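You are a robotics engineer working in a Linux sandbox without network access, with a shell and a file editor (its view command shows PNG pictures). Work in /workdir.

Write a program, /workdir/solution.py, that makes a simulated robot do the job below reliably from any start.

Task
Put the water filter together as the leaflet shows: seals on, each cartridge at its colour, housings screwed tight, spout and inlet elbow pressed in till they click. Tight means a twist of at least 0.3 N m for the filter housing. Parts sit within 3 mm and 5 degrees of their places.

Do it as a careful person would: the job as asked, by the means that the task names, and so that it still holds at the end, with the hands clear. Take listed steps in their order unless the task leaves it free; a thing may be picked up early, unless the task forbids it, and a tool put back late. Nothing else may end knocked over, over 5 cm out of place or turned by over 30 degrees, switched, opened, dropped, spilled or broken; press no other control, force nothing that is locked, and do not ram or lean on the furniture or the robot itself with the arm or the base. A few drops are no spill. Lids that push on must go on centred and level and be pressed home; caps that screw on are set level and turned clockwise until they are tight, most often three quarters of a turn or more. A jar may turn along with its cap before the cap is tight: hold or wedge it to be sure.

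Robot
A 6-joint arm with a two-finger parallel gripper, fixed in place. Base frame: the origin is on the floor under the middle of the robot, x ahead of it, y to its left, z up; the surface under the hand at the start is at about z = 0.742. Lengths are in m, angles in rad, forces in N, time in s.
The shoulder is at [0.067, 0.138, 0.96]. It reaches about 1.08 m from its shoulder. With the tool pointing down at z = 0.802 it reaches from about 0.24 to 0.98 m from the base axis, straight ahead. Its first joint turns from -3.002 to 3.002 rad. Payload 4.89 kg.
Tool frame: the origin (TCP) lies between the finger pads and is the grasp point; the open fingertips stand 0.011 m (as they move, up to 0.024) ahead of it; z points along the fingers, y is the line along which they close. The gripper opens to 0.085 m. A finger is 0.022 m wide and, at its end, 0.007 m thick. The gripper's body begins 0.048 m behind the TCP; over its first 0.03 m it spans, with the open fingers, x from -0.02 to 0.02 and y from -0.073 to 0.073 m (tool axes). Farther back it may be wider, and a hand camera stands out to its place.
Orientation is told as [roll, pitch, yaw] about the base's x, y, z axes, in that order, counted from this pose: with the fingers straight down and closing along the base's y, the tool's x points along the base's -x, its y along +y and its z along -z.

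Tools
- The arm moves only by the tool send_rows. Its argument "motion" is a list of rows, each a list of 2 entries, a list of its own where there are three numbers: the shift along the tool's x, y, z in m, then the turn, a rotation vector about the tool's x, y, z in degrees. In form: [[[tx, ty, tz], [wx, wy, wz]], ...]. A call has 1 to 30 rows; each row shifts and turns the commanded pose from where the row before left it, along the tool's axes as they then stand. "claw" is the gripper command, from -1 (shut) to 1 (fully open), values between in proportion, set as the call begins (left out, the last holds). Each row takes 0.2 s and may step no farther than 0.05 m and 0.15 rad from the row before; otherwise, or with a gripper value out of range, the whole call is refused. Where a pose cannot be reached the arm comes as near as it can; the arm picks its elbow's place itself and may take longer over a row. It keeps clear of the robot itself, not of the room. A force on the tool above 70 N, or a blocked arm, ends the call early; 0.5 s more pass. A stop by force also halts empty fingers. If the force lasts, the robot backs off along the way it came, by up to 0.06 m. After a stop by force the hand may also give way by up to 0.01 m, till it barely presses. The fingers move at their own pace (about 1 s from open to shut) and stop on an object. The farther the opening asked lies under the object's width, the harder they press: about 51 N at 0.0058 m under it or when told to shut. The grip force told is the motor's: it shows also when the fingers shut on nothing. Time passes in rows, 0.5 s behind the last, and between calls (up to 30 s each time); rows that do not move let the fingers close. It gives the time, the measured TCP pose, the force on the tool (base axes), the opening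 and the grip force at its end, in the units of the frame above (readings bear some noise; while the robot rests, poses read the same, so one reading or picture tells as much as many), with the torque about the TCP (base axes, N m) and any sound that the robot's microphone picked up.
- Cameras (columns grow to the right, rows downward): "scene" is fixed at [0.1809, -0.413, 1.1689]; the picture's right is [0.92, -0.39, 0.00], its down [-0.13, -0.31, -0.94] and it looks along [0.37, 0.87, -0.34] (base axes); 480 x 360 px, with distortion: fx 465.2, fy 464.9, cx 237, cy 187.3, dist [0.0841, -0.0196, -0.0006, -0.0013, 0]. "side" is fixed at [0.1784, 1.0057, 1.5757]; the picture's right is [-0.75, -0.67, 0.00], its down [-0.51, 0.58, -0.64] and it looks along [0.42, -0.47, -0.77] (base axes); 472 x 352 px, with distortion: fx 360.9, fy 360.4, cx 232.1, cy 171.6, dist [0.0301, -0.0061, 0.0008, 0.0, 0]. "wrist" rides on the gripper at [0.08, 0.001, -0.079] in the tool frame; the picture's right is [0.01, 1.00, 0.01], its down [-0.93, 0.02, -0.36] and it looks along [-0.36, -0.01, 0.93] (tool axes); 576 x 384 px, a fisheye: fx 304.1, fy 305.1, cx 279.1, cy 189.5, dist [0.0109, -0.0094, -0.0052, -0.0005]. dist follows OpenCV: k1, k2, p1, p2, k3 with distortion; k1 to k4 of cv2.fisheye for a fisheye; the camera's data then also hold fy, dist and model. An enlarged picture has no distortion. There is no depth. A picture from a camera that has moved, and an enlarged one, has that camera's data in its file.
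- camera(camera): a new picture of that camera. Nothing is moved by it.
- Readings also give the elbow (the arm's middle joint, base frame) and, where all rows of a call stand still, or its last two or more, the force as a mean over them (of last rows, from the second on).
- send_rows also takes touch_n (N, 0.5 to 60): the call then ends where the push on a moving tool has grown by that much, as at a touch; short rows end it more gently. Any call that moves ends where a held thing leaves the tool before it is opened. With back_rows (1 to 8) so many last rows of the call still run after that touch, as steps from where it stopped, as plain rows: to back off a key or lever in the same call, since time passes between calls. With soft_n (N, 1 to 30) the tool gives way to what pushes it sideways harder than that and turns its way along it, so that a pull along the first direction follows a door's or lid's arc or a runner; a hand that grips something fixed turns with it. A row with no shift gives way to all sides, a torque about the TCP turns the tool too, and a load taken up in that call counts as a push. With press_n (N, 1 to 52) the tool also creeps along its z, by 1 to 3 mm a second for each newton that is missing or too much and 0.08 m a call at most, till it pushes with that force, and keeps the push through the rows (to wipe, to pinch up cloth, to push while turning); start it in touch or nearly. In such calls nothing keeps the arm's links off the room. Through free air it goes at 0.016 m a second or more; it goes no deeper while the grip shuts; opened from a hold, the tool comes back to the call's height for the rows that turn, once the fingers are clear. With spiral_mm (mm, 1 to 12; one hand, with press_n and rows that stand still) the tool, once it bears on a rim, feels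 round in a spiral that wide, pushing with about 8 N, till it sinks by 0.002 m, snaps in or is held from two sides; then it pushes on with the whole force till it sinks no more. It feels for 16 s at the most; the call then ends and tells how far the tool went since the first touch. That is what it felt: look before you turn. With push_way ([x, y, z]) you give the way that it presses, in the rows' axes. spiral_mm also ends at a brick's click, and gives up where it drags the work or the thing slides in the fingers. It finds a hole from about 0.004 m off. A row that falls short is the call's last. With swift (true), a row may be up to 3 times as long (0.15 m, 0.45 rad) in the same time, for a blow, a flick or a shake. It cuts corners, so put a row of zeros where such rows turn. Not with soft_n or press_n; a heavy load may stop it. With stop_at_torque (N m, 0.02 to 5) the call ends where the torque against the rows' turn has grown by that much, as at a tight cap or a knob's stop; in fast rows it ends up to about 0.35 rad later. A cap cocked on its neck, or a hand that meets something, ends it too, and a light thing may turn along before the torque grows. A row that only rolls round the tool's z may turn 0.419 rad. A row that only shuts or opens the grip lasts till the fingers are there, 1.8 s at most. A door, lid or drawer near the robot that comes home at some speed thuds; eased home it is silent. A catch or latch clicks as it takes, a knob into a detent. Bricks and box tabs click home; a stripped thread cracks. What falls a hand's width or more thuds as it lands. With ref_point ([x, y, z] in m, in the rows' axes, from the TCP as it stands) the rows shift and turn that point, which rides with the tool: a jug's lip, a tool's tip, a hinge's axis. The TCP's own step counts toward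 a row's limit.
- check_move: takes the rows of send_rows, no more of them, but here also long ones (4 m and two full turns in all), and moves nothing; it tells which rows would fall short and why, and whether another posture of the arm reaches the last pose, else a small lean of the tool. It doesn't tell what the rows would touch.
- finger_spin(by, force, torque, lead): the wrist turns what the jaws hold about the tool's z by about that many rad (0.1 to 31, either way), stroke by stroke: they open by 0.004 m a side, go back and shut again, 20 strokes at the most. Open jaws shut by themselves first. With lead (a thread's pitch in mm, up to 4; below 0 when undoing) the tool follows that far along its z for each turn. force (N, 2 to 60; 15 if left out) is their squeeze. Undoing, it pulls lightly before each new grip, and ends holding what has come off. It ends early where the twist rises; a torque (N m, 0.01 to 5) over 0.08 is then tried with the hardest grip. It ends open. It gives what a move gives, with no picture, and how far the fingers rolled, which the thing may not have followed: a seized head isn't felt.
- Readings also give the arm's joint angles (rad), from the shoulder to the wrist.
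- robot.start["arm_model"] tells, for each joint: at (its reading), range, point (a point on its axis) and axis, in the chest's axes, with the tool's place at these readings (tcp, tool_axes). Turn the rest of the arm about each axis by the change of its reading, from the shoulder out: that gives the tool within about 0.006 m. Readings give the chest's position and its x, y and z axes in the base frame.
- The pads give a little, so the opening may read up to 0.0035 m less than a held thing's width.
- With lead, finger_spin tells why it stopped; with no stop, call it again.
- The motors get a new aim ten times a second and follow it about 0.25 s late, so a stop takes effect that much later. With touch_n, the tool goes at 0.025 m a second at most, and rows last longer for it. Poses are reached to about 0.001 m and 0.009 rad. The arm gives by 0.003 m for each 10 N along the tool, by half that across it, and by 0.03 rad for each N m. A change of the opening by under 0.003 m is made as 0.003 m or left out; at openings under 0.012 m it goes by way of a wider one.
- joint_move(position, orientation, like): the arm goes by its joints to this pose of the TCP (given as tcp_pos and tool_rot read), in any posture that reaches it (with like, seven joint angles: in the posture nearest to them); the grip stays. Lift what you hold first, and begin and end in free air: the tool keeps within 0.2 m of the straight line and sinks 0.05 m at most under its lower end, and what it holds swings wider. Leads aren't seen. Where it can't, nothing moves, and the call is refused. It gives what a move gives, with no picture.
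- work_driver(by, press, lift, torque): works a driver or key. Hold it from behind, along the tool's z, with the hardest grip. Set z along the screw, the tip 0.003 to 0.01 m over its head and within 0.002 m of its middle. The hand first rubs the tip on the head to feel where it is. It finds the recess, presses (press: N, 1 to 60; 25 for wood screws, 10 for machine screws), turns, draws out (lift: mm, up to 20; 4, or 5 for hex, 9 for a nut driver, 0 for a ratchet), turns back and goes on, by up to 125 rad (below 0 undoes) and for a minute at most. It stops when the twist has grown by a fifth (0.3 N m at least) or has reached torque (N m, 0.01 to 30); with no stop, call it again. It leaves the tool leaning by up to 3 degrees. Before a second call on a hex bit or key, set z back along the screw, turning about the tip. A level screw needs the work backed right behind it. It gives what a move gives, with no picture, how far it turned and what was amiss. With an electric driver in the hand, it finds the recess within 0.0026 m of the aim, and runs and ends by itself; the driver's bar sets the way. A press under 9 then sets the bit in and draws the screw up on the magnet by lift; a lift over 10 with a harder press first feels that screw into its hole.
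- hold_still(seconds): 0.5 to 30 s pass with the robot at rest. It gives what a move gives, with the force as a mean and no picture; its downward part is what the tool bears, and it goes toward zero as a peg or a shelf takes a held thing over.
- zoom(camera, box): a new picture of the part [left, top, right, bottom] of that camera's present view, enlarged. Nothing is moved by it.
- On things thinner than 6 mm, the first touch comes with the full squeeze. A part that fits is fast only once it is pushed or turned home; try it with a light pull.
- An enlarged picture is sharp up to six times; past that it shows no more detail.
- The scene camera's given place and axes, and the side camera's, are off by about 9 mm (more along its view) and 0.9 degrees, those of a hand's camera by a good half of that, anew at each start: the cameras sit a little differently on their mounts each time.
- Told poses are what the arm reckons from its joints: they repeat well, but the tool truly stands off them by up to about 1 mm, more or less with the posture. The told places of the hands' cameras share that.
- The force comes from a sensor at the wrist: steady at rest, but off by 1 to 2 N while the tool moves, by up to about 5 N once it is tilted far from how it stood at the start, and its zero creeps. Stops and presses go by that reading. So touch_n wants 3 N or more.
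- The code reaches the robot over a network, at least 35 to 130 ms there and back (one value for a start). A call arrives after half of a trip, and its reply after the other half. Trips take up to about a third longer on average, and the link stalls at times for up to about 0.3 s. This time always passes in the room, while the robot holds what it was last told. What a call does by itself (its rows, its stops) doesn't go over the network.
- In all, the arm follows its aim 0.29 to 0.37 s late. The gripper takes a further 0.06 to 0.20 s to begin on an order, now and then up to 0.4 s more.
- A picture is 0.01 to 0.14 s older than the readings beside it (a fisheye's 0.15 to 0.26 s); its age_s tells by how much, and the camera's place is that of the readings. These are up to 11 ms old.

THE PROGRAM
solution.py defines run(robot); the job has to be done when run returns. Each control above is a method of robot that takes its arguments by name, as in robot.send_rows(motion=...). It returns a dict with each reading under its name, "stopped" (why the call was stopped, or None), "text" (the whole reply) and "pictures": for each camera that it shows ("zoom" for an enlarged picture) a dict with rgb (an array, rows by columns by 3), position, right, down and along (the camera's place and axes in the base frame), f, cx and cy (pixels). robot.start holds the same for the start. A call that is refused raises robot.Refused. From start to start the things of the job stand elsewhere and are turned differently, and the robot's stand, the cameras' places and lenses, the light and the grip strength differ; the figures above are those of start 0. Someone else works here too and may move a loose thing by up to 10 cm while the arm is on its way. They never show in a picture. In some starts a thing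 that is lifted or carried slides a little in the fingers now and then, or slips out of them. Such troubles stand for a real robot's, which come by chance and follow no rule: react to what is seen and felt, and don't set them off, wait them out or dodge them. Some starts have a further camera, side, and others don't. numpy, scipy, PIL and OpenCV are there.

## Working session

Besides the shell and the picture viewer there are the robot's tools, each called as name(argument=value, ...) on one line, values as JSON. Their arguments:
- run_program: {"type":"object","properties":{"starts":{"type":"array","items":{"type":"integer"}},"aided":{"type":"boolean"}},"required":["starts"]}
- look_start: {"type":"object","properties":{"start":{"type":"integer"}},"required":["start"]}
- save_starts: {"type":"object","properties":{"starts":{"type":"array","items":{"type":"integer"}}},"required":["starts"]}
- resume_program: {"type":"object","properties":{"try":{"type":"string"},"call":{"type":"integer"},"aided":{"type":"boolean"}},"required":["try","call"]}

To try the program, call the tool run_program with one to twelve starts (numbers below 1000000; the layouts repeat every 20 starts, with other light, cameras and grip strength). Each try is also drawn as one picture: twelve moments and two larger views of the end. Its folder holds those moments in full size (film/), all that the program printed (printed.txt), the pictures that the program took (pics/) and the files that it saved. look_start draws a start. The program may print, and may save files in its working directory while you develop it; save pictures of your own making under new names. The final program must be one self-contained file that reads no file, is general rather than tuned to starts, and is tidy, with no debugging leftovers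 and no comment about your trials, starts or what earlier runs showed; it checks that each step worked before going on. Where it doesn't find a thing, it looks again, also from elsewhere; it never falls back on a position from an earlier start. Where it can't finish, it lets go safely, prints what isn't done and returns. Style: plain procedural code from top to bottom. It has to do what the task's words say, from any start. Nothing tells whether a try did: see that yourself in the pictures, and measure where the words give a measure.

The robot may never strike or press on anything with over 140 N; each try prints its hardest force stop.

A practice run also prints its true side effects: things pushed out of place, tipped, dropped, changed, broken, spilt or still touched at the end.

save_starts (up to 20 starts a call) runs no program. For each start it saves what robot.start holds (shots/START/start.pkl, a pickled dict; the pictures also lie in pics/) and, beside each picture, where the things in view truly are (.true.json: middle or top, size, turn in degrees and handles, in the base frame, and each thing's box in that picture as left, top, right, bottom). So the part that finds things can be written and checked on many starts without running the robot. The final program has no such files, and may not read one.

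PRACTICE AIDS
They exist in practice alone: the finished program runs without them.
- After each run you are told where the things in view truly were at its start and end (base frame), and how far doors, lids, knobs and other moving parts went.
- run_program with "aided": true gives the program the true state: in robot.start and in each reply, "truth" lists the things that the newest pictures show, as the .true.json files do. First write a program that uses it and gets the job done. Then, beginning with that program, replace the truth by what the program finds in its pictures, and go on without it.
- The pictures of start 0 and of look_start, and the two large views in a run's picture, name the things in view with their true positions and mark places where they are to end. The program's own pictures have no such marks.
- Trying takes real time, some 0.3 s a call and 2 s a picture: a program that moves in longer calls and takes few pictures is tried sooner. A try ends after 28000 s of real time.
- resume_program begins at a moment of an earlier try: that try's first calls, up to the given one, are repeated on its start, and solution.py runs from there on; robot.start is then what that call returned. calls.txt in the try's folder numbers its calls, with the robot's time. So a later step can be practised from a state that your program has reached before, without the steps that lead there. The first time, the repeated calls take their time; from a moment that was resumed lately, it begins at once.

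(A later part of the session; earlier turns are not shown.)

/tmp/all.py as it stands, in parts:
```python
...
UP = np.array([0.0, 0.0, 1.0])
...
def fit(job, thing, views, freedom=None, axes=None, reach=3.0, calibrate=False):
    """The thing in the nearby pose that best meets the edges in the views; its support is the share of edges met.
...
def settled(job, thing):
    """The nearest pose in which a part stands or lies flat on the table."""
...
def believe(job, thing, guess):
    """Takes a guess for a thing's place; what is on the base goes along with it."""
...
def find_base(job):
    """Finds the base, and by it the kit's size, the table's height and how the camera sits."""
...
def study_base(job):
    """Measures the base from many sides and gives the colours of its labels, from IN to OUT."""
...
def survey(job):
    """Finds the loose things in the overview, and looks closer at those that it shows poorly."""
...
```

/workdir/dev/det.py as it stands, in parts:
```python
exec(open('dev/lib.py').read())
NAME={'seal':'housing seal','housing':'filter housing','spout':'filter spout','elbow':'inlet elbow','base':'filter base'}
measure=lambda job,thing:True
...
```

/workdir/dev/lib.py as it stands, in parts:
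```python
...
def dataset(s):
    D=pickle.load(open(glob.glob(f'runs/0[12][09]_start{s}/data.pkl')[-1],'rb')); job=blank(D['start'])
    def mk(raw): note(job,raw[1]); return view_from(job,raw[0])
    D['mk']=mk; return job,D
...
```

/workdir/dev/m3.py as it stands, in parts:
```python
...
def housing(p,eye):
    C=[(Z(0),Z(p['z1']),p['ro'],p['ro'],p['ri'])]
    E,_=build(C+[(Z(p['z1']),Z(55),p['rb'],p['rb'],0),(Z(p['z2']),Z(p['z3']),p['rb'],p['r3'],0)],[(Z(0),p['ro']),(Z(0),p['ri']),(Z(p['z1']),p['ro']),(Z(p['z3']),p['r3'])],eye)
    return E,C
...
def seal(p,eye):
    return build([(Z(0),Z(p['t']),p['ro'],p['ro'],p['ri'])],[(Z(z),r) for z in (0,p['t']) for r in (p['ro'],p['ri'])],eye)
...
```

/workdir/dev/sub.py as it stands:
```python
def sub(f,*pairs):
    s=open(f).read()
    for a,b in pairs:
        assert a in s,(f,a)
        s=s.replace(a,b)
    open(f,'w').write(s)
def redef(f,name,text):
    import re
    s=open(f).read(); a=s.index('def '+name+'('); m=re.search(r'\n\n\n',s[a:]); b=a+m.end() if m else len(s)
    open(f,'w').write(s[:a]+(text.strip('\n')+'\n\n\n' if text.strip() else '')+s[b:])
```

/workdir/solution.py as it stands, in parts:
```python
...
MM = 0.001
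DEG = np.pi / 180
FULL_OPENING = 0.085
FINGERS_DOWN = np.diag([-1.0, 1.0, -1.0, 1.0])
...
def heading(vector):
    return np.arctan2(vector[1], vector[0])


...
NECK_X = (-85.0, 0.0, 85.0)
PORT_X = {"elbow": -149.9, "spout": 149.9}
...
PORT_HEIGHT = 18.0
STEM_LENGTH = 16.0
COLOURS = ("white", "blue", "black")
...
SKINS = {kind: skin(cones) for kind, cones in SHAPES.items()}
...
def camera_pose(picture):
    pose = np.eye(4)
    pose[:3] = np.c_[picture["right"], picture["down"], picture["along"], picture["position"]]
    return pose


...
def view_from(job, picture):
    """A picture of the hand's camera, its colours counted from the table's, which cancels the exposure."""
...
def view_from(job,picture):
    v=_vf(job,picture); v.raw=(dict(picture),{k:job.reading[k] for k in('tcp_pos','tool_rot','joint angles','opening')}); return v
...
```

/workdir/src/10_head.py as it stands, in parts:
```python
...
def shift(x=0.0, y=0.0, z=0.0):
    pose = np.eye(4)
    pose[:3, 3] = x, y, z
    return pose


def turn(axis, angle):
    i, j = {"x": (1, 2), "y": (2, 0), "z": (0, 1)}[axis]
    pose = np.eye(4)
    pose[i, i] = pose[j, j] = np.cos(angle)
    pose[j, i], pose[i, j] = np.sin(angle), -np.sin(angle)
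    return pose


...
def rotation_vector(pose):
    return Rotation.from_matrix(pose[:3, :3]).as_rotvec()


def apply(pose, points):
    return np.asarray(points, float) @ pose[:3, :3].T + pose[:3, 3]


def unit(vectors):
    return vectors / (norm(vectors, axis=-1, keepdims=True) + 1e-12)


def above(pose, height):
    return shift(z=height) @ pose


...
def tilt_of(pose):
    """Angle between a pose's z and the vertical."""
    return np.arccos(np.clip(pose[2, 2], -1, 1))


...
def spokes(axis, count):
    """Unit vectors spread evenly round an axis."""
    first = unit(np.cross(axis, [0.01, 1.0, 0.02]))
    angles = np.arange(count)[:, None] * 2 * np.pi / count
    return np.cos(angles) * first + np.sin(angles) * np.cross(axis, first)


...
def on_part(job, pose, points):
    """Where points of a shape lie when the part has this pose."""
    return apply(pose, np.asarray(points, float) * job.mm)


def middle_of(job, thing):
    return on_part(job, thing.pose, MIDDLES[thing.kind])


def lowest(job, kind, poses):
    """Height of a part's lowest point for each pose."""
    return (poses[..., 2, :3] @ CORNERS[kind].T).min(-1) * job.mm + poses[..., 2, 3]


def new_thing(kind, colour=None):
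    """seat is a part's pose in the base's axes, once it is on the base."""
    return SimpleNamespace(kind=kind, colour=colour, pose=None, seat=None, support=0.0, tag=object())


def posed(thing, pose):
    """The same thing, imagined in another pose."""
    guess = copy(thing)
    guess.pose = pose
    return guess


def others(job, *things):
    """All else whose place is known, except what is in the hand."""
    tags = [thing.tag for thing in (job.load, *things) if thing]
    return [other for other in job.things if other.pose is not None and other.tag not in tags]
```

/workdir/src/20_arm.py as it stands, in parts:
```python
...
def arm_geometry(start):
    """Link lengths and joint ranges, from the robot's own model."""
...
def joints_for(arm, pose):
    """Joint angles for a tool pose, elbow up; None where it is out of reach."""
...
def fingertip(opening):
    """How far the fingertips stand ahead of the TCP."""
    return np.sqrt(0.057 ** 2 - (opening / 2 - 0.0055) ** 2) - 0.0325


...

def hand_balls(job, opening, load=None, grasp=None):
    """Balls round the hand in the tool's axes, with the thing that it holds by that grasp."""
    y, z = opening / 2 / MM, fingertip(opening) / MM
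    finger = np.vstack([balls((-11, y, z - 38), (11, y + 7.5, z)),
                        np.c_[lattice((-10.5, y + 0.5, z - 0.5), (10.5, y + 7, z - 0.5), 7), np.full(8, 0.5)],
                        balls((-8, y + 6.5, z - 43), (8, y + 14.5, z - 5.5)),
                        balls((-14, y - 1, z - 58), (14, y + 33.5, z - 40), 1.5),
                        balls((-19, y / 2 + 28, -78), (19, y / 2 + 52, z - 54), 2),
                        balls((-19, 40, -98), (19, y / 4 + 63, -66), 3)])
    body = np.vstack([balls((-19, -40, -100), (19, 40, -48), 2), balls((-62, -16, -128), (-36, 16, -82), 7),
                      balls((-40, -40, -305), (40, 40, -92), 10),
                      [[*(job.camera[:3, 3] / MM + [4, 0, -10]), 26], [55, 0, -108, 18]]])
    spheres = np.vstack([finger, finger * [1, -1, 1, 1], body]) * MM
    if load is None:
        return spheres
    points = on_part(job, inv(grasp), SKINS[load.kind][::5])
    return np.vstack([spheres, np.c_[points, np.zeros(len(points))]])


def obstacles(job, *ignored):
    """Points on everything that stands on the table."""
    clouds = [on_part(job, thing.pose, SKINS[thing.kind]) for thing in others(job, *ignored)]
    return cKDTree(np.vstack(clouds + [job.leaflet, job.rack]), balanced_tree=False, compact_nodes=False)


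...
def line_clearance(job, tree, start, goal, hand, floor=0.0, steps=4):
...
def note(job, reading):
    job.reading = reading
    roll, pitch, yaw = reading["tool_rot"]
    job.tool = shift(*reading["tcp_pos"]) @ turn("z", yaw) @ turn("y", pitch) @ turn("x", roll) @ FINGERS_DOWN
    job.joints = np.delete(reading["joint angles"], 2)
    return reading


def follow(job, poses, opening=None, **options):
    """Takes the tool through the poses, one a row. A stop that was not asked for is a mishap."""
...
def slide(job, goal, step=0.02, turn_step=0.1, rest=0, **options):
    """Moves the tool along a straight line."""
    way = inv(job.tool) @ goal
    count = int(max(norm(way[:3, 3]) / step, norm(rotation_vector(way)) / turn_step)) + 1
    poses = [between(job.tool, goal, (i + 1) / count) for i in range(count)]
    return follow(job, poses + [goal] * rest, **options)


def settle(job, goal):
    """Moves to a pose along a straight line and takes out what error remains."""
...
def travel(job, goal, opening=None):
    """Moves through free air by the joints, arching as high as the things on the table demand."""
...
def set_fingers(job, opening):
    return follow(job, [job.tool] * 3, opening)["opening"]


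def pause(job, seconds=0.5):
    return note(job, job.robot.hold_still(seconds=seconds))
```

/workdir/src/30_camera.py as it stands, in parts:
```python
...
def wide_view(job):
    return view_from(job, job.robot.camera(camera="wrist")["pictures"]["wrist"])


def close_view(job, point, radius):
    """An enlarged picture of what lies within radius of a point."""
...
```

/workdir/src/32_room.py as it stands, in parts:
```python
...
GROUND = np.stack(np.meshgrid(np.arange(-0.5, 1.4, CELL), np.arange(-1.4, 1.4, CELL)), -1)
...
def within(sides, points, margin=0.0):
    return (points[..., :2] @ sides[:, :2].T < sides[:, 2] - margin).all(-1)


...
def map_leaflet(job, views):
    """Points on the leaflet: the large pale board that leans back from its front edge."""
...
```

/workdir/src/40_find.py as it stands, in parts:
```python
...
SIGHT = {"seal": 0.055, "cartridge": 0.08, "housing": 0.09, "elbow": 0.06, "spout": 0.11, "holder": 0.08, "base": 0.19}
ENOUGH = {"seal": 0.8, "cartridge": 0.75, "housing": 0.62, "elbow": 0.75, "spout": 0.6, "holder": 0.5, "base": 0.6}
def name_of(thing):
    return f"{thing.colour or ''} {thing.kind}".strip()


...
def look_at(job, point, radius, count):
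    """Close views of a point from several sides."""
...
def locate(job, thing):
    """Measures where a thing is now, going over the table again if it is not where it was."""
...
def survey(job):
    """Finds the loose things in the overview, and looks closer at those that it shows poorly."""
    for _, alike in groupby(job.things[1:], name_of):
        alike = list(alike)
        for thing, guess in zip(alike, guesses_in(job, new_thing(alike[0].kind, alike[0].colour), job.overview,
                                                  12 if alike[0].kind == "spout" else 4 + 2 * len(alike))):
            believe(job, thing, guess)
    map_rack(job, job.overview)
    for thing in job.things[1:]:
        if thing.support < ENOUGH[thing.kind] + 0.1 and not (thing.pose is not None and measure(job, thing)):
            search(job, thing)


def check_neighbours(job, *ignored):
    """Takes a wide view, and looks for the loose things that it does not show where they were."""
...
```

```bash
cd /workdir
python - <<'EOF'
exec(open('dev/sub.py').read())
sub('src/40_find.py',("        if thing.support < ENOUGH[thing.kind] + 0.1 and not (thing.pose is not None and measure(job, thing)):","        doubtful = thing.support < 0.6 or thing.kind in PORT_X\n        if thing.pose is None or doubtful and not measure(job, thing):"))
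EOF
cat > src/50_grasp.py <<'EOF'
# ---------------------------------------------------------------- choosing grasps

# Height above its seat (mm) at which a part is clear of the base, and at which the hand lets it go.
ENTRY = {"seal": 24, "cartridge": 22, "housing": 92, "elbow": 16, "spout": 16}
RELEASE = {"seal": 18.5, "cartridge": 5, "housing": 8, "elbow": 2, "spout": 2}


def grasps_across(job, pose, centre, closing, width, reach, tilts, cost=0.0, spare=12.0):
    """Grasps that close along an axis through a point of a part (its own axes, mm).

    The hand leans about that axis by each of the tilts, with its camera on either side. The pads'
    lowest corner comes reach below the point. Each grasp's pose is the tool's in the part's axes.
    """
    across = pose[:3, :3] @ unit(np.array(closing, float))
    if abs(across[2]) > 0.72:
        return []
    width, reach = width * job.mm, reach * job.mm
    grasps = []
    for side in (across, -across):
        upright = shift(*on_part(job, pose, centre))
        x = unit(np.cross(side, [0, 0, -1]))
        upright[:3, :3] = np.c_[x, side, np.cross(x, side)]
        for tilt in np.array(tilts) * DEG:
            along = 5.5 * MM * np.sin(2 * tilt) if reach < 12 * MM else 0.0
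            depth = (reach - (11 * MM - abs(along)) * abs(np.sin(tilt))) / np.cos(tilt)
            tool = upright @ turn("y", tilt) @ shift(along, 0, depth - fingertip(width))
            grasps.append(SimpleNamespace(pose=inv(pose) @ tool, width=width, cost=cost,
                                          opening=min(width + spare * MM, FULL_OPENING)))
    return grasps


def grasps_of(job, thing):
    """The ways to take hold of a part as it lies or stands."""
    standing = abs(thing.pose[2, 2]) > 0.8
    ways = spokes(UP, 24)[:12] if standing else [np.cross(thing.pose[2, :3], UP)]
    tilts = (0, 15, -15, 30, -30, 45, -45) if standing else (0, 20, -20, *range(30, 61, 5), *range(-60, -29, 5))
    holds = {
        "seal": [(25.5 * way + 2 * UP, way, 4.5, 2, (0, 12, -12), 0, 8.5) for way in spokes(UP, 12)],
        "cartridge": [(height * UP, way, 35.5, 14, tilts, cost) for way in ways for height, cost in ((82, 0), (62, 0.6))],
        "housing": [(height * UP, way, 53.5, 16, tilts, cost) for way in ways
                    for height, cost in (((90, 0),) if standing else ((76, 0), (60, 0.6)))],
        "elbow": [((8.6, 0, 39), (1, 0, 0), 34.8, 7.3, tilts, cost, spare) for cost, spare in ((0, 12), (0.3, 7))]
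        + [((0, 0, 41), (0, 1, 0), 17.6, 7.3, tilts, 0.2)] + [(22 * UP, way, 17.6, 6.5, tilts, 1.0) for way in ways],
        "spout": [(124 * UP, (0, 1, 0), 8.6, 12, tilts)]
        + [(height * UP, way, width, reach, tilts, cost) for way in ways for height, width, reach, cost
           in ((44, 22.4, 8, 0), (44, 22.4, 5, 0.3), (76, 8.6, 6, 0.6), (76, 8.6, 3.5, 1), (92, 8.6, 6, 1), (92, 8.6, 3.5, 1.4))],
    }[thing.kind]
    grasps = [grasp for hold in holds for grasp in grasps_across(job, thing.pose, *hold)]
    own = cKDTree(SKINS[thing.kind] * job.mm)
    hands = {opening: hand_balls(job, opening) for opening in {grasp.opening for grasp in grasps}}
    return [grasp for grasp in grasps
            if np.all(own.query(apply(grasp.pose, hands[grasp.opening][:, :3]))[0] > hands[grasp.opening][:, 3])]


def awkwardness(job, tree, pose, grasp, lift):
    """What it costs to come to a part in this pose, shut the fingers and lift it, or the reverse; inf if it can't be done."""
    tool = pose @ grasp.pose
    gap = line_clearance(job, tree, above(tool, lift), tool, hand_balls(job, grasp.width), 0.006, 3)
    if gap > -0.002:
        gap = min(gap, line_clearance(job, tree, tool @ shift(z=-0.05), tool, hand_balls(job, grasp.opening), 0.006))
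    if gap <= -0.002:
        return np.inf
    return 2 * tilt_of(tool @ FINGERS_DOWN) ** 2 + 2 * max(1 - gap / 0.008, 0) ** 2


def top_grasps(job, fitting):
    """Grasps from straight above on a fitting that stands in its port, its arm or neck between the fingers."""
    centre, width, reach = {"elbow": (42, 17.6, 5), "spout": (124, 8.6, 11)}[fitting.kind]
    return grasps_across(job, fitting.pose, centre * UP, (0, 1, 0), width, reach, (0,), spare=16)


def turning_grasp(job, tree, fitting, goal):
    """The grasp by which a fitting can be turned in its port to the goal, or None."""
    options = []
    for grasp in top_grasps(job, fitting):
        start, end = fitting.pose @ grasp.pose, goal @ grasp.pose
        if line_clearance(job, tree, start, end, hand_balls(job, grasp.opening), steps=8) > 0.001:
            roll = joints_for(job.arm, start)[5], joints_for(job.arm, end)[5]
            if abs(roll[0] - roll[1]) < np.pi:
                options.append((abs(roll[0]) + abs(roll[1]), grasp))
    return min(options, key=lambda option: option[0])[1] if options else None


def goals_for(job, tree, thing, seat):
    """The poses in which a part may be let go over its seat, with their costs. A fitting may be turned afterwards."""
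    goal = above(job.base.pose @ seat, RELEASE[thing.kind] * job.mm)
    if thing.kind not in PORT_X:
        return [(0.0, goal @ turn("z", angle * DEG)) for angle in range(0, 360, 15)]
    angles = range(-60, 61, 10) if thing.kind == "elbow" else range(-45, 171, 15)
    goals = [(0.2 * abs(angle * DEG), goal @ turn("z", angle * DEG)) for angle in angles]
    return [(cost, pose) for cost, pose in goals if turning_grasp(job, tree, posed(thing, pose), goal)]


def best_move(job, tree, thing, goals, lift):
    """The cheapest way to take a part to one of the goals, as (cost, grasp, goal); the cost is inf if there is none."""
    best = (np.inf, None, None)
    pairs = [(grasp.cost + 0.3 * job.random.random() * job.mishaps, grasp) for grasp in grasps_of(job, thing)]
    pairs = [(cost + goal_cost + 0.03 * norm(rotation_vector(inv(thing.pose) @ goal)), grasp, goal)
             for cost, grasp in pairs for goal_cost, goal in goals]
    leans = [2 * sum(tilt_of(pose @ grasp.pose @ FINGERS_DOWN) ** 2 for pose in (thing.pose, goal))
             + 0.3 * ((goal @ grasp.pose)[2, 0] > 0.3) for _, grasp, goal in pairs]
    taking = {}
    for lean, (cost, grasp, goal) in sorted(zip(leans, pairs), key=lambda entry: entry[0] + entry[1][0]):
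        if cost + lean > min(best[0], 8):
            break
        if id(grasp) not in taking:
            taking[id(grasp)] = awkwardness(job, tree, thing.pose, grasp, 0.04)
        cost += taking[id(grasp)] + 0.3 * ((goal @ grasp.pose)[2, 0] > 0.3)
        if cost < best[0]:
            best = min(best, (cost + awkwardness(job, tree, goal, grasp, lift), grasp, goal), key=lambda move: move[0])
    return best


def move_to_seat(job, thing, seat):
    tree = obstacles(job, thing)
    return best_move(job, tree, thing, goals_for(job, tree, thing, seat), (ENTRY[thing.kind] + 10) * job.mm)


def free_spots(job, tree, thing):
    """Open places on the table, the roomiest and nearest first."""
    spots = GROUND[::8, ::8][within(job.table_edges, GROUND[::8, ::8], 0.1)]
    spots = spots[abs(norm(spots - job.arm.shoulder[:2], axis=1) - 0.57) < 0.17]
    room = np.minimum(cKDTree(tree.data[::7, :2]).query(spots)[0], 0.16)
    order = np.argsort(0.05 * norm(spots - thing.pose[:2, 3], axis=1) - room)
    return spots[order][room[order] > 0.7 * SIGHT[thing.kind]]


def move_aside(job, thing, seat=None):
    """A move that lays a part on an open place, turned so that it can go from there to the seat, if one is given."""
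    tree = obstacles(job, thing)
    rests = [settled(job, thing)] + [turn("x", np.pi / 2), turn("x", -np.pi / 2)] * (thing.kind != "seal")
    for spot in free_spots(job, tree, thing)[:30:10]:
        goals = []
        for rest in rests[thing.kind in PORT_X:]:
            for angle in range(0, 360, 30):
                pose = turn("z", angle * DEG) @ rest
                pose = shift(*(spot - on_part(job, pose, MIDDLES[thing.kind])[:2]), job.table - lowest(job, thing.kind, pose)) @ pose
                goals.append((0.0 if seat is None else move_to_seat(job, posed(thing, pose), seat)[0], pose))
        least = min(cost for cost, _ in goals)
        move = best_move(job, tree, thing, [(cost - least, pose) for cost, pose in goals if cost < np.inf], 0.04)
        if move[0] < np.inf:
            return move
    raise RuntimeError(f"the hand cannot get at the {name_of(thing)}")


EOF
cat > src/60_steps.py <<'EOF'
# ---------------------------------------------------------------- taking and setting down

def touch(job, goal, force=5.0, step=0.002):
    """Moves towards a pose until the tool meets something, and tells whether it did."""
    return bool(slide(job, goal, step, touch_n=force)["stopped"])


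def press(job, force, rows=8, **options):
    """Pushes straight down, and tells whether something clicked."""
    down = (job.tool[:3, :3].T @ -UP).tolist()
    return "heard:" in follow(job, [job.tool] * rows, press_n=force, push_way=down, **options)["text"]


def grip(job, width):
    """Shuts the fingers on something of this width."""
    if not -0.004 < set_fingers(job, 0.0) - width < 0.004 or job.reading["opening"] < 0.002:
        raise RuntimeError("the fingers did not get a proper hold")


def held_pose(job):
    """Where the thing in the hand is, provided that it still is in the hand."""
    job.load.pose = job.tool @ inv(job.grasp)
    if job.reading["opening"] < 0.5 * job.hold.width:
        raise RuntimeError(f"the {name_of(job.load)} has slipped out")
    return job.load.pose


def take(job, thing, grasp):
    """Picks a part up, after a last look that it is still there."""
    tool = thing.pose @ grasp.pose
    travel(job, tool @ shift(z=-0.05), grasp.opening)
    settle(job, tool @ shift(z=-0.05))
    pause(job)
    view = close_view(job, middle_of(job, thing), SIGHT[thing.kind])
    if fit(job, thing, [view], (1.5, 1.5, 1, 0.02, 0.02, 0.03), reach=2).support < 0.4:
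        raise RuntimeError(f"the {name_of(thing)} is not where it was")
    job.hold = grasp
    if touch(job, tool @ shift(z=-0.008), 6, 0.005):
        raise RuntimeError("the hand met something on its way")
    settle(job, tool @ shift(z=-0.008))
    if touch(job, tool @ shift(z=0.002 * (thing.kind == "seal")), 3.5, 0.001):
        slide(job, job.tool @ shift(z=-0.0005))
    if (inv(tool) @ job.tool)[2, 3] < -0.004:
        raise RuntimeError("the fingers stopped short of their hold")
    grip(job, grasp.width)
    job.load, job.grasp, thing.seat = thing, grasp.pose @ shift(z=(inv(tool) @ job.tool)[2, 3]), None
    if touch(job, above(job.tool, 0.04), 15, 0.005):
        raise RuntimeError(f"the {name_of(thing)} is caught")
    held_pose(job)


def let_go(job):
    """Opens the fingers and draws the hand back along them."""
    set_fingers(job, job.hold.opening)
    job.load = job.hold = None
    slide(job, job.tool @ shift(z=-0.05), 0.01)


def look_in_hand(job):
    """Measures how the thing sits in the fingers, and where the base is under it."""
    pause(job)
    held_pose(job)
    thing = job.load
    view = close_view(job, on_part(job, thing.pose, MIDDLES[thing.kind] * UP / 2), 0.8 * SIGHT[thing.kind])
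    freedom = (2, 2, 2, 0.3, 0.1, 0.05) if thing.kind == "seal" else (3, 0.7, 4, 0.03, 0.1, 0.03)
    pads = job.tool @ shift(z=fingertip(job.hold.width) - (0.002 if thing.kind == "seal" else 0.01))
    changes = ([turn("x", angle * DEG) for angle in (0, 12, -12, 24, -24)] if thing.kind == "seal" else
               [shift(z=slip * MM) @ turn("y", angle * DEG) for slip in (0, 6) for angle in (0, 8, -8)])
    best = max((fit(job, posed(thing, pads @ change @ inv(pads) @ thing.pose), [view], freedom, pads) for change in changes),
               key=lambda guess: guess.support - 10 * norm((guess.pose - thing.pose)[:3, 3]))
    if best.support > ENOUGH[thing.kind] - 0.15:
        job.grasp = inv(best.pose) @ job.tool
    held_pose(job)


def check_base(job):
    """Makes sure by one look that the base has not moved, and finds it again if it has."""
    seen = fit(job, job.base, [wide_view(job)], (3, 3, 0.3, 0, 0, 0.02))
    if seen.support > 0.45 and norm(seen.pose - job.base.pose, axis=0) @ [0.15, 0, 0, 1] < 0.004:
        return True
    locate(job, job.base)
    return False


def set_on_base(job, seat, goal):
    """Carries the thing in the hand over its seat, lowers it until it is in or on, and lets go."""
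    thing, on_base = job.load, inv(job.base.pose) @ goal
    entry = (ENTRY[thing.kind] - RELEASE[thing.kind]) * job.mm
    travel(job, above(goal, entry + 0.02) @ job.grasp)
    look_in_hand(job)
    if not check_base(job):
        goal = job.base.pose @ on_base
        travel(job, above(goal, entry + 0.02) @ job.grasp)
        look_in_hand(job)
    settle(job, above(goal, entry + 0.005) @ job.grasp)
    if thing.kind == "seal":
        touch(job, goal @ job.grasp, 3.5)
    else:
        if thing.kind == "housing":
            if touch(job, above(goal, 0.01) @ job.grasp, 5, 0.005):
                raise RuntimeError("the housing does not go over its cartridge")
            settle(job, above(goal, 0.01) @ job.grasp)
        touch(job, above(goal, -0.01) @ job.grasp, 4)
        rim = {"cartridge": 13, "housing": 2.5}.get(thing.kind, 7) * job.mm
        if held_pose(job)[2, 3] - goal[2, 3] > rim:
            press(job, 9, spiral_mm=4 if thing.kind == "housing" else 7)
        if held_pose(job)[2, 3] - goal[2, 3] > max(rim, 0.006):
            raise RuntimeError(f"the {name_of(thing)} does not find its seat")
    thing.seat = on_base
    thing.pose = goal
    let_go(job)


def set_on_table(job, goal):
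    thing = job.load
    travel(job, above(goal, 0.03) @ job.grasp)
    held_pose(job)
    touch(job, above(goal, -0.005) @ job.grasp, 3.5)
    thing.pose = held_pose(job)
    let_go(job)


def put_aside(job, thing, seat=None):
    _, grasp, goal = move_aside(job, thing, seat)
    take(job, thing, grasp)
    set_on_table(job, goal)
    locate(job, thing)


def lying_on(job, thing):
    """The loose fittings that rest on a thing."""
    under = on_part(job, thing.pose, SKINS[thing.kind])
    return [other for other in others(job, thing) if other.kind in PORT_X and other.seat is None
            and cKDTree(on_part(job, other.pose, SKINS[other.kind])).query(under + 0.008 * UP)[0].min() < 0.003]


def at_seat(job, thing, seat):
    off = inv(job.base.pose @ seat) @ thing.pose
    return norm(off[:2, 3]) < 0.005 and off[2, 3] < (RELEASE[thing.kind] + 6) * job.mm and tilt_of(off) < 0.3


def bring(job, thing, seat):
    """Gets a part from wherever it is onto its seat."""
    locate(job, thing)
    if at_seat(job, thing, seat):
        thing.seat = inv(job.base.pose) @ thing.pose
        return
    check_neighbours(job, thing)
    for other in lying_on(job, thing):
        locate(job, other)
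        put_aside(job, other)
        locate(job, thing)
    cost, grasp, goal = move_to_seat(job, thing, seat)
    if cost > 6:
        put_aside(job, thing, seat)
        cost, grasp, goal = move_to_seat(job, thing, seat)
    if cost == np.inf:
        raise RuntimeError(f"the hand has no room to set the {name_of(thing)} on the base")
    take(job, thing, grasp)
    set_on_base(job, seat, goal)


# ---------------------------------------------------------------- making the parts fast

def hand_over(job, thing, pose, height, opening, angles=range(0, 360, 15)):
    """The pose from straight above with the most room, the fingertips at a height (mm) on a part's axis."""
    tree, hand = obstacles(job, thing), hand_balls(job, opening)
    tools = [pose @ shift(z=height * job.mm + fingertip(opening)) @ turn("z", angle * DEG) @ FINGERS_DOWN for angle in angles]
    gaps = [min(line_clearance(job, tree, above(tool, 0.03), tool, hand, steps=1), 0.008) for tool in tools]
    options = [(gap - 0.0003 * abs(joints_for(job.arm, tool)[5] - job.joints[5]), tool)
               for gap, tool in zip(gaps, tools) if gap > -0.001]
    if not options:
        raise RuntimeError(f"the hand has no room over the {name_of(thing)}")
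    return max(options, key=lambda option: option[0])[1]


def push_home(job, thing, top, force):
    """Presses on a part with the shut fingertips; tells how far it then stands proud, and whether it clicked."""
    tool = hand_over(job, thing, thing.pose, top, 0.0)
    travel(job, above(tool, 0.035), 0.0)
    settle(job, above(tool, 0.018))
    if not touch(job, above(tool, -0.005), 4):
        raise RuntimeError(f"the {name_of(thing)} is not on its seat")
    clicked = press(job, force, 12)
    press(job, 4)
    proud = job.tool[2, 3] - tool[2, 3]
    slide(job, above(tool, 0.035), 0.01)
    return proud, clicked


def seat_seal(job, seal):
    """Pushes the seal down round its neck, and sees that it lies flat there."""
    opening = 46 * job.mm + 0.0035
    for angles in ((0, 180), (90, 270)):
        tool = hand_over(job, seal, seal.pose, 4, opening, angles)
        travel(job, above(tool, 0.04), opening)
        settle(job, above(tool, 0.024))
        touch(job, above(tool, -0.002), 5, 0.003)
        slide(job, above(tool, 0.04), 0.01)
    views = look_at(job, seal.pose[:3, 3], 0.1, 2)
    base = fit(job, job.base, views)
    seen = fit(job, seal, views)
    off = inv(base.pose @ seal.seat) @ seen.pose
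    if seen.support < 0.6 or norm(off[:3, 3]) > 0.0028 or tilt_of(off) > 4 * DEG:
        raise RuntimeError("the seal does not lie flat round its neck")


def seat_cartridge(job, cartridge):
    if not any(push_home(job, cartridge, 96, force)[0] < 0.0025 for force in (35, 52)):
        raise RuntimeError(f"the {name_of(cartridge)} does not go home")


def screw_tight(job, housing):
    """Turns a housing clockwise, stroke by stroke, pressing on it so that the base cannot turn along."""
    width = 53.5 * job.mm
    job.hold = SimpleNamespace(width=width, opening=width + 0.012)
    tool = housing.pose @ shift(z=(85 + RELEASE["housing"]) * job.mm + fingertip(width)) @ FINGERS_DOWN
    tool = next(pose @ turn("z", -2.9 - joints[5]) for pose in (tool, tool @ turn("z", 1))
                if (joints := joints_for(job.arm, pose)) is not None)
    travel(job, above(tool, 0.045), job.hold.opening)
    settle(job, above(tool, 0.03))
    if touch(job, tool, 6, 0.004):
        raise RuntimeError("the fingers do not go over the housing")
    torque = 0.0
    for _ in range(7):
        settle(job, tool)
        grip(job, width)
        press(job, 15, 4)
        while torque < 0.65 and job.joints[5] < 2.75:
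            step, rows = (0.2, int((2.95 - job.joints[5]) / 0.2)) if torque < 0.14 else (0.04, 2)
            turns = [job.tool @ turn("z", step * min(row + 1, rows)) for row in range(rows + 1)]
            torque = follow(job, turns, press_n=15, stop_at_torque=0.12 if rows > 2 else 0.5)["wrist_torque"][2]
        press(job, 1, 4)
        set_fingers(job, job.hold.opening)
        if torque >= 0.65:
            break
        tool = above(tool, np.clip(job.tool[2, 3] - tool[2, 3], -0.003, 0))
        follow(job, [tool @ turn("z", angle) for angle in np.linspace(job.joints[5] + 2.9, 0, 17)])
    slide(job, above(job.tool, 0.045), 0.01)
    job.hold = None
    locate(job, job.base)
    if torque < 0.65 or push_home(job, housing, 104.5, 5)[0] > 0.0025:
        raise RuntimeError("the housing is not screwed down")


def turn_fitting(job, fitting):
    """Turns a fitting in its port until it points as the leaflet shows; the spout stays in the hand for the push."""
    goal = job.base.pose @ fitting.seat


EOF
```

```text
(no output)
```

```bash
cd /workdir && python - <<'EOF'
exec(open('dev/sub.py').read())
f='src/60_steps.py'
sub(f,('''    """Pushes straight down, and tells whether something clicked."""
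    down = (job.tool[:3, :3].T @ -UP).tolist()
    return "heard:" in follow(job, [job.tool] * rows, press_n=force, push_way=down, **options)["text"]
''','''    """Pushes straight down."""
    follow(job, [job.tool] * rows, press_n=force, push_way=(job.tool[:3, :3].T @ -UP).tolist(), **options)
'''),
('''    thing.seat = on_base
    thing.pose = goal
    let_go(job)
''','''    count_as_seated(job, thing, seat)
    let_go(job)
'''),
("        thing.seat = inv(job.base.pose) @ thing.pose\n","        count_as_seated(job, thing, seat)\n"),
("def set_on_base(",'''def count_as_seated(job, thing, seat):
    """From now on the part goes with the base, turned about its axis as it is."""
    thing.seat = seat @ turn("z", heading((inv(job.base.pose @ seat) @ thing.pose)[:3, 0]))
    thing.pose = job.base.pose @ thing.seat


def set_on_base('''),
("tells how far it then stands proud, and whether it clicked.","tells how far it then stands proud."),
("    clicked = press(job, force, 12)","    press(job, force, 12)"),("return proud, clicked","return proud"),
("force)[0] < 0.0025","force) < 0.0025"),("104.5, 5)[0] >","104.5, 5) >"),
("def hand_over(job, thing, pose, height,","def hand_over(job, thing, height,"),
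("    tools = [pose @ shift(z=height * job.mm + fingertip(opening)) @ turn(\"z\", angle * DEG) @ FINGERS_DOWN for angle in angles]","    tools = [above(thing.pose, height * job.mm + fingertip(opening)) @ turn(\"z\", angle * DEG) @ FINGERS_DOWN\n             for angle in angles]"),
("hand_over(job, thing, thing.pose,","hand_over(job, thing,"),("hand_over(job, seal, seal.pose,","hand_over(job, seal,"),
("def seat_seal(job, seal):","def seat_seal(job, seal):"),
)
redef(f,'turn_fitting','''
def measure_turn(job, fitting, seat):
    """Looks how a fitting stands in its port; tells by what angle it points amiss."""
    views = look_at(job, on_part(job, job.base.pose, (0.85 * PORT_X[fitting.kind], -15, 40)), 0.11, 2)
    base = fit(job, job.base, views, (3, 3, 0.3, 0, 0, 0.02))
    if base.support > ENOUGH["base"]:
        believe(job, job.base, base)
    guesses = [fit(job, posed(fitting, fitting.pose @ turn("z", angle * DEG)), views, (0.7, 0.7, 2, 0.03, 0.03, 0.2),
                   fitting.pose) for angle in (0, 6, -6, 15, -15, 30, -30)]
    believe(job, fitting, max(guesses, key=lambda guess: guess.support))
    if fitting.support < 0.5:
        raise RuntimeError(f"the {name_of(fitting)} does not stand in its port")
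    count_as_seated(job, fitting, seat)
    return heading((inv(seat) @ fitting.seat)[:3, 0])


def click_in(job, fitting, seat):
    """Turns a fitting in its port until it points as the leaflet shows, and presses it in until it clicks.

    The elbow is pressed on its top; the spout, whose top lies off its axis, is pushed in the grip.
    """
    for _ in range(5):
        amiss = abs(measure_turn(job, fitting, seat))
        if job.clicked and amiss < 3.5 * DEG:
            return
        if fitting.kind == "elbow" and amiss < 2 * DEG:
            push_home(job, fitting, 50, 52)
            continue
        goal = job.base.pose @ seat
        job.hold = turning_grasp(job, obstacles(job, fitting), fitting, goal)
        if job.hold is None:
            raise RuntimeError(f"the hand has no room to turn the {name_of(fitting)}")
        tool = above(fitting.pose @ job.hold.pose, 0.002)
        travel(job, above(tool, 0.05), job.hold.opening)
        settle(job, above(tool, 0.04))
        if touch(job, tool, 5, 0.004):
            raise RuntimeError(f"the fingers do not go over the {name_of(fitting)}")
        settle(job, tool)
        grip(job, job.hold.width)
        slide(job, goal @ inv(fitting.pose) @ job.tool, turn_step=0.06, rest=1)
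        fitting.seat, fitting.pose = seat, goal
        if fitting.kind == "spout":
            for force in (20, 35, 52):
                if not job.clicked:
                    press(job, force, 10)
            press(job, 1)
        let_go(job)
    raise RuntimeError(f"the {name_of(fitting)} has not clicked in the right way round")
''')
sub('src/20_arm.py',("    job.reading = reading\n","    job.reading = reading\n    job.clicked |= \"snap\" in reading[\"text\"]\n"))
sub('dev/lib.py',("load=None,","load=None,clicked=False,mishaps=0,hold=None,"),("def mk(raw): note(job,raw[1])","def mk(raw): note(job,{'text':'',**raw[1]})"))
EOF
cat > src/70_run.py <<'EOF'
# ---------------------------------------------------------------- the job

def begin(robot):
    """What is known before anything has been looked for."""
    kit = [new_thing(kind) for kind in ["base"] + ["holder"] * 2 + ["seal"] * 3]
    kit += [new_thing("cartridge", colour) for colour in COLOURS[::-1]]
    kit += [new_thing(kind) for kind in ["elbow"] + ["housing"] * 3 + ["spout"]]
    job = SimpleNamespace(
        robot=robot, arm=arm_geometry(robot.start), random=np.random.default_rng(0), things=kit, base=kit[0],
        mm=MM, table=0.742, bracket=np.eye(4), table_tint=None, overview=[],
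        walls=np.zeros((0, 3)), leaflet=np.zeros((1, 3)), rack=np.zeros((1, 3)),
        load=None, grasp=None, hold=None, clicked=False, mishaps=0)
    note(job, robot.start)
    pictures = robot.start["pictures"]
    job.camera = inv(job.tool) @ camera_pose(pictures["wrist"])
    job.lens = view_from(job, pictures["wrist"])
    scene = camera_pose(pictures["scene"])              # it is aimed a little above the middle of the work
    job.middle = (scene[:3, 3] + scene[:3, 2] * (job.table + 0.11 - scene[2, 3]) / scene[2, 2])[:2]
    return job


def withdraw(job):
    """After a mishap: draws the hand back, and lays what it still holds on an open place."""
    pause(job, 2)
    thing = job.load
    if thing is not None and job.reading["opening"] > 0.5 * job.hold.width:
        with suppress(RuntimeError):
            touch(job, above(job.tool, (ENTRY[thing.kind] + 15) * job.mm), 30, 0.005)
            tree = obstacles(job)
            for spot in free_spots(job, tree, thing)[:40]:
                goal = turn("z", heading(spot) - heading(job.tool[:3, 3])) @ held_pose(job)
                goal = shift(*(spot - goal[:2, 3]), job.table - lowest(job, thing.kind, goal)) @ goal
                if awkwardness(job, tree, goal, job.hold, 0.03) < np.inf:
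                    set_on_table(job, goal)
                    break
    with suppress(RuntimeError):
        if job.hold is not None:
            let_go(job)
        touch(job, above(job.tool, np.clip(job.table + 0.2 - job.tool[2, 3], 0.01, 0.06)), 30, 0.005)
    job.load = job.hold = None


def install(job, thing, seat):
    """Puts a part on the base and makes it fast; after a mishap it looks for the part and starts again."""
    job.clicked = False
    for job.mishaps in range(5):
        try:
            bring(job, thing, seat)
            if thing.kind in PORT_X:
                click_in(job, thing, seat)
            else:
                {"seal": seat_seal, "cartridge": seat_cartridge, "housing": screw_tight}[thing.kind](job, thing)
            return
        except (RuntimeError, job.robot.Refused) as mishap:
            print(f"Mishap with the {name_of(thing)}: {mishap}")
            thing.seat = None
            withdraw(job)
            locate(job, job.base)
    raise RuntimeError(f"the {name_of(thing)} could not be fitted")


def run(robot):
    job = begin(robot)
    steps = [(kind, x, height, 0) for kind, height in (("seal", 0.5), ("cartridge", 0), ("housing", 5)) for x in NECK_X]
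    steps += [(kind, PORT_X[kind], PORT_HEIGHT - STEM_LENGTH, angle) for kind, angle in (("elbow", 180), ("spout", -90))]
    try:
        find_base(job)
        map_leaflet(job, job.overview)
        labels = dict(zip(NECK_X, study_base(job)))
        survey(job)
        while steps:
            kind, x, height, angle = steps[0]
            thing = next(thing for thing in job.things if thing.kind == kind and thing.seat is None
                         and thing.colour in (None, labels.get(x)))
            install(job, thing, shift(x * job.mm, 0, height * job.mm) @ turn("z", angle * DEG))
            steps.pop(0)
        print("The water filter is assembled.")
    except (RuntimeError, robot.Refused) as trouble:
        print(f"Stopped: {trouble}. Not done: {', '.join(step[0] for step in steps)}.")
        withdraw(job)
EOF
cat > dev/wrap.py <<'EOF'


# ======================= development wrapper (not part of the final program)
import pickle,time,traceback,functools
_T0=time.time(); _S=SimpleNamespace(job=None,n=0,views=[],truth=[])
def _p(*a):
    print('%4.0f'%_S.job.reading['clock'],'c%d'%_S.n,*a)
def _pose(P): return 'None' if P is None else '(%.1f %.1f %.1f) t%.0f'%(*(P[:3,3]*1000),tilt_of(P)/DEG)
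def _err(job,th):
    N={'seal':'housing seal','housing':'filter housing','spout':'filter spout','elbow':'inlet elbow','base':'filter base'}.get(th.kind,f'{th.colour} filter cartridge')
    T=[t for t in _S.truth if t['name']==N]
    if th.pose is None or not T: return ''
    return 'err'+str(np.round(1000*min((middle_of(job,th)-t['centre'] for t in T),key=norm),1))
class _Robot:
    def __init__(s,r): s.r=r; s.start=r.start; s.Refused=r.Refused
    def __getattr__(s,k):
        def f(**kw):
            _S.n+=1; r=getattr(s.r,k)(**kw)
            if k in('camera','zoom'): _S.truth=r.get('truth') or []
            h=[l for l in r['text'].split('\n') if 'heard' in l or 'spiral' in l or 'first touch' in l]
            if h or r['stopped'] and 'as was asked' not in r['stopped'] and 'amount asked' not in r['stopped']: _p('   !',h,(r['stopped'] or '').split('; the comm')[0])
            return r
        return f
def _wrap(name,after=None,before=None):
    f=globals()[name]
    def g(*a,**k):
        b=before(*a,**k) if before else None
        r=f(*a,**k)
        if after: after(r,b,*a,**k)
        return r
    globals()[name]=g
def _save(tag):
    j=_S.job; d={k:v for k,v in vars(j).items() if k not in('robot','overview','lens')}
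    pickle.dump(d,open(f'state_{_S.n:04d}_{tag}.pkl','wb'))
_wrap('begin',lambda r,b,*a:setattr(_S,'job',r))
def _v(r,b,job,pic):
    r.n=_S.n; _S.views.append((_S.n,{k:(cv2.imencode('.jpg',v,[1,96,7,0x111111])[1] if k=='rgb' else v) for k,v in pic.items()},{k:job.reading[k] for k in('tcp_pos','tool_rot','joint angles','opening')},_S.truth))
_wrap('view_from',_v)
_wrap('tour',lambda r,b,job,reach:_p('tour',reach,len(r)))
_wrap('study_base',lambda r,b,job:_p('base',_pose(job.base.pose),'mm %.3f'%(job.mm*1000),r,_err(job,job.base)))
_wrap('measure',lambda r,b,job,th:_p('measure',name_of(th),r,'%.2f'%th.support,_pose(th.pose),'moved %.1f'%(1000*norm((th.pose-b)[:3,3])),_err(job,th)),lambda job,th:(_save('measure'),th.pose)[1])
_wrap('survey',lambda r,b,job:_p('survey',[(t.kind[:3],round(float(t.support),2)) for t in job.things]),lambda job:_save('survey'))
_wrap('install',before=lambda job,th,seat:(_p('==',name_of(th),'real %.0f'%(time.time()-_T0)),_save('install')))
def _t(job,th,g): _p('take',name_of(th),'w %.0f cost %.1f tilt %.0f'%(g.width*1000,g.cost,tilt_of(th.pose@g.pose@FINGERS_DOWN)/DEG),'awk %.1f'%awkwardness(job,obstacles(job,th),th.pose,g,.04)); _save('take')
_wrap('take',lambda r,b,job,th,g:_p('  taken dz %.1f open %.1f'%(1000*(inv(g.pose)@job.grasp)[2,3],1000*job.reading['opening'])),_t)
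_wrap('grip',lambda r,b,job,w:None)
_wrap('look_in_hand',lambda r,b,job:_p('  in hand',np.round(1000*(inv(job.grasp)-inv(b))[:3,3],1),np.round(rotation_vector(inv(job.grasp)@b)/DEG,1),'%.2f'%_S.best,_err(job,job.load),'lean %.0f'%(tilt_of(job.tool@FINGERS_DOWN)/DEG)),lambda job:(_save('hand'),setattr(_S,'best',0),job.grasp)[2])
_S.best=0
_wrap('fit',lambda r,b,*a,**k:(setattr(_S,'best',max(_S.best,r.support)),setattr(_S,'last',r)))
_wrap('check_base',lambda r,b,job:_p('  base check',r,'%.2f'%_S.last.support,np.round(1000*(_S.last.pose-b)[:3,3],1)),lambda job:job.base.pose)
_wrap('count_as_seated',before=lambda job,th,seat:_p('  seated',_pose(inv(job.base.pose@seat)@(job.tool@inv(job.grasp) if job.load else th.pose)),job.reading['ft_force']))
_wrap('push_home',lambda r,b,job,th,top,f:_p('  push',f,'proud %.1f'%(r*1000)))
_wrap('put_aside',before=lambda job,th,seat=None:(_p('aside',name_of(th)),_save('aside')))
_wrap('measure_turn',lambda r,b,job,th,seat:_p('  turn %.1f'%(r/DEG),'%.2f'%th.support),lambda *a:_save('turn'))
_wrap('seat_seal',lambda r,b,job,th:_p('  seal',_pose(inv(th.pose)@_S.last.pose),'%.2f'%_S.last.support))
def _f(r,b,job,poses,*a,**k):
    if 'stop_at_torque' in k: _S.sc=getattr(_S,'sc','')+' %.1f/%.1f/%.2f'%(job.joints[5],1000*job.tool[2,3]%100,r['wrist_torque'][2])
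    elif getattr(_S,'sc',''): _p('  screw',_S.sc); _S.sc=''
_wrap('follow',_f)
_wrap('withdraw',before=lambda job:(_p('withdraw',_pose(job.tool),job.reading['opening'],job.reading['ft_force']),_save('mishap')))
_run=run
def run(robot):
    try:
        _run(_Robot(robot))
    except Exception: traceback.print_exc(file=__import__('sys').stdout)
    job=_S.job; _save('end'); pickle.dump(_S.views,open('views.pkl','wb')); _p('real %.0f cpu %.0f'%(time.time()-_T0,time.process_time()))
EOF
cat > dev/mk.sh <<'EOF'
#!/bin/sh
# mk.sh [extra files]: solution.py = src + development wrapper
cat src/*.py dev/wrap.py "$@" > solution.py && python -m py_compile solution.py && rm -rf __pycache__
EOF
chmod +x dev/mk.sh; dev/mk.sh; python -c "import pyflakes" ; python --version
```

```text
Python 3.13.15Traceback (most recent call last):
  File "<string>", line 1, in <module>
    import pyflakes
ModuleNotFoundError: No module named 'pyflakes'
```

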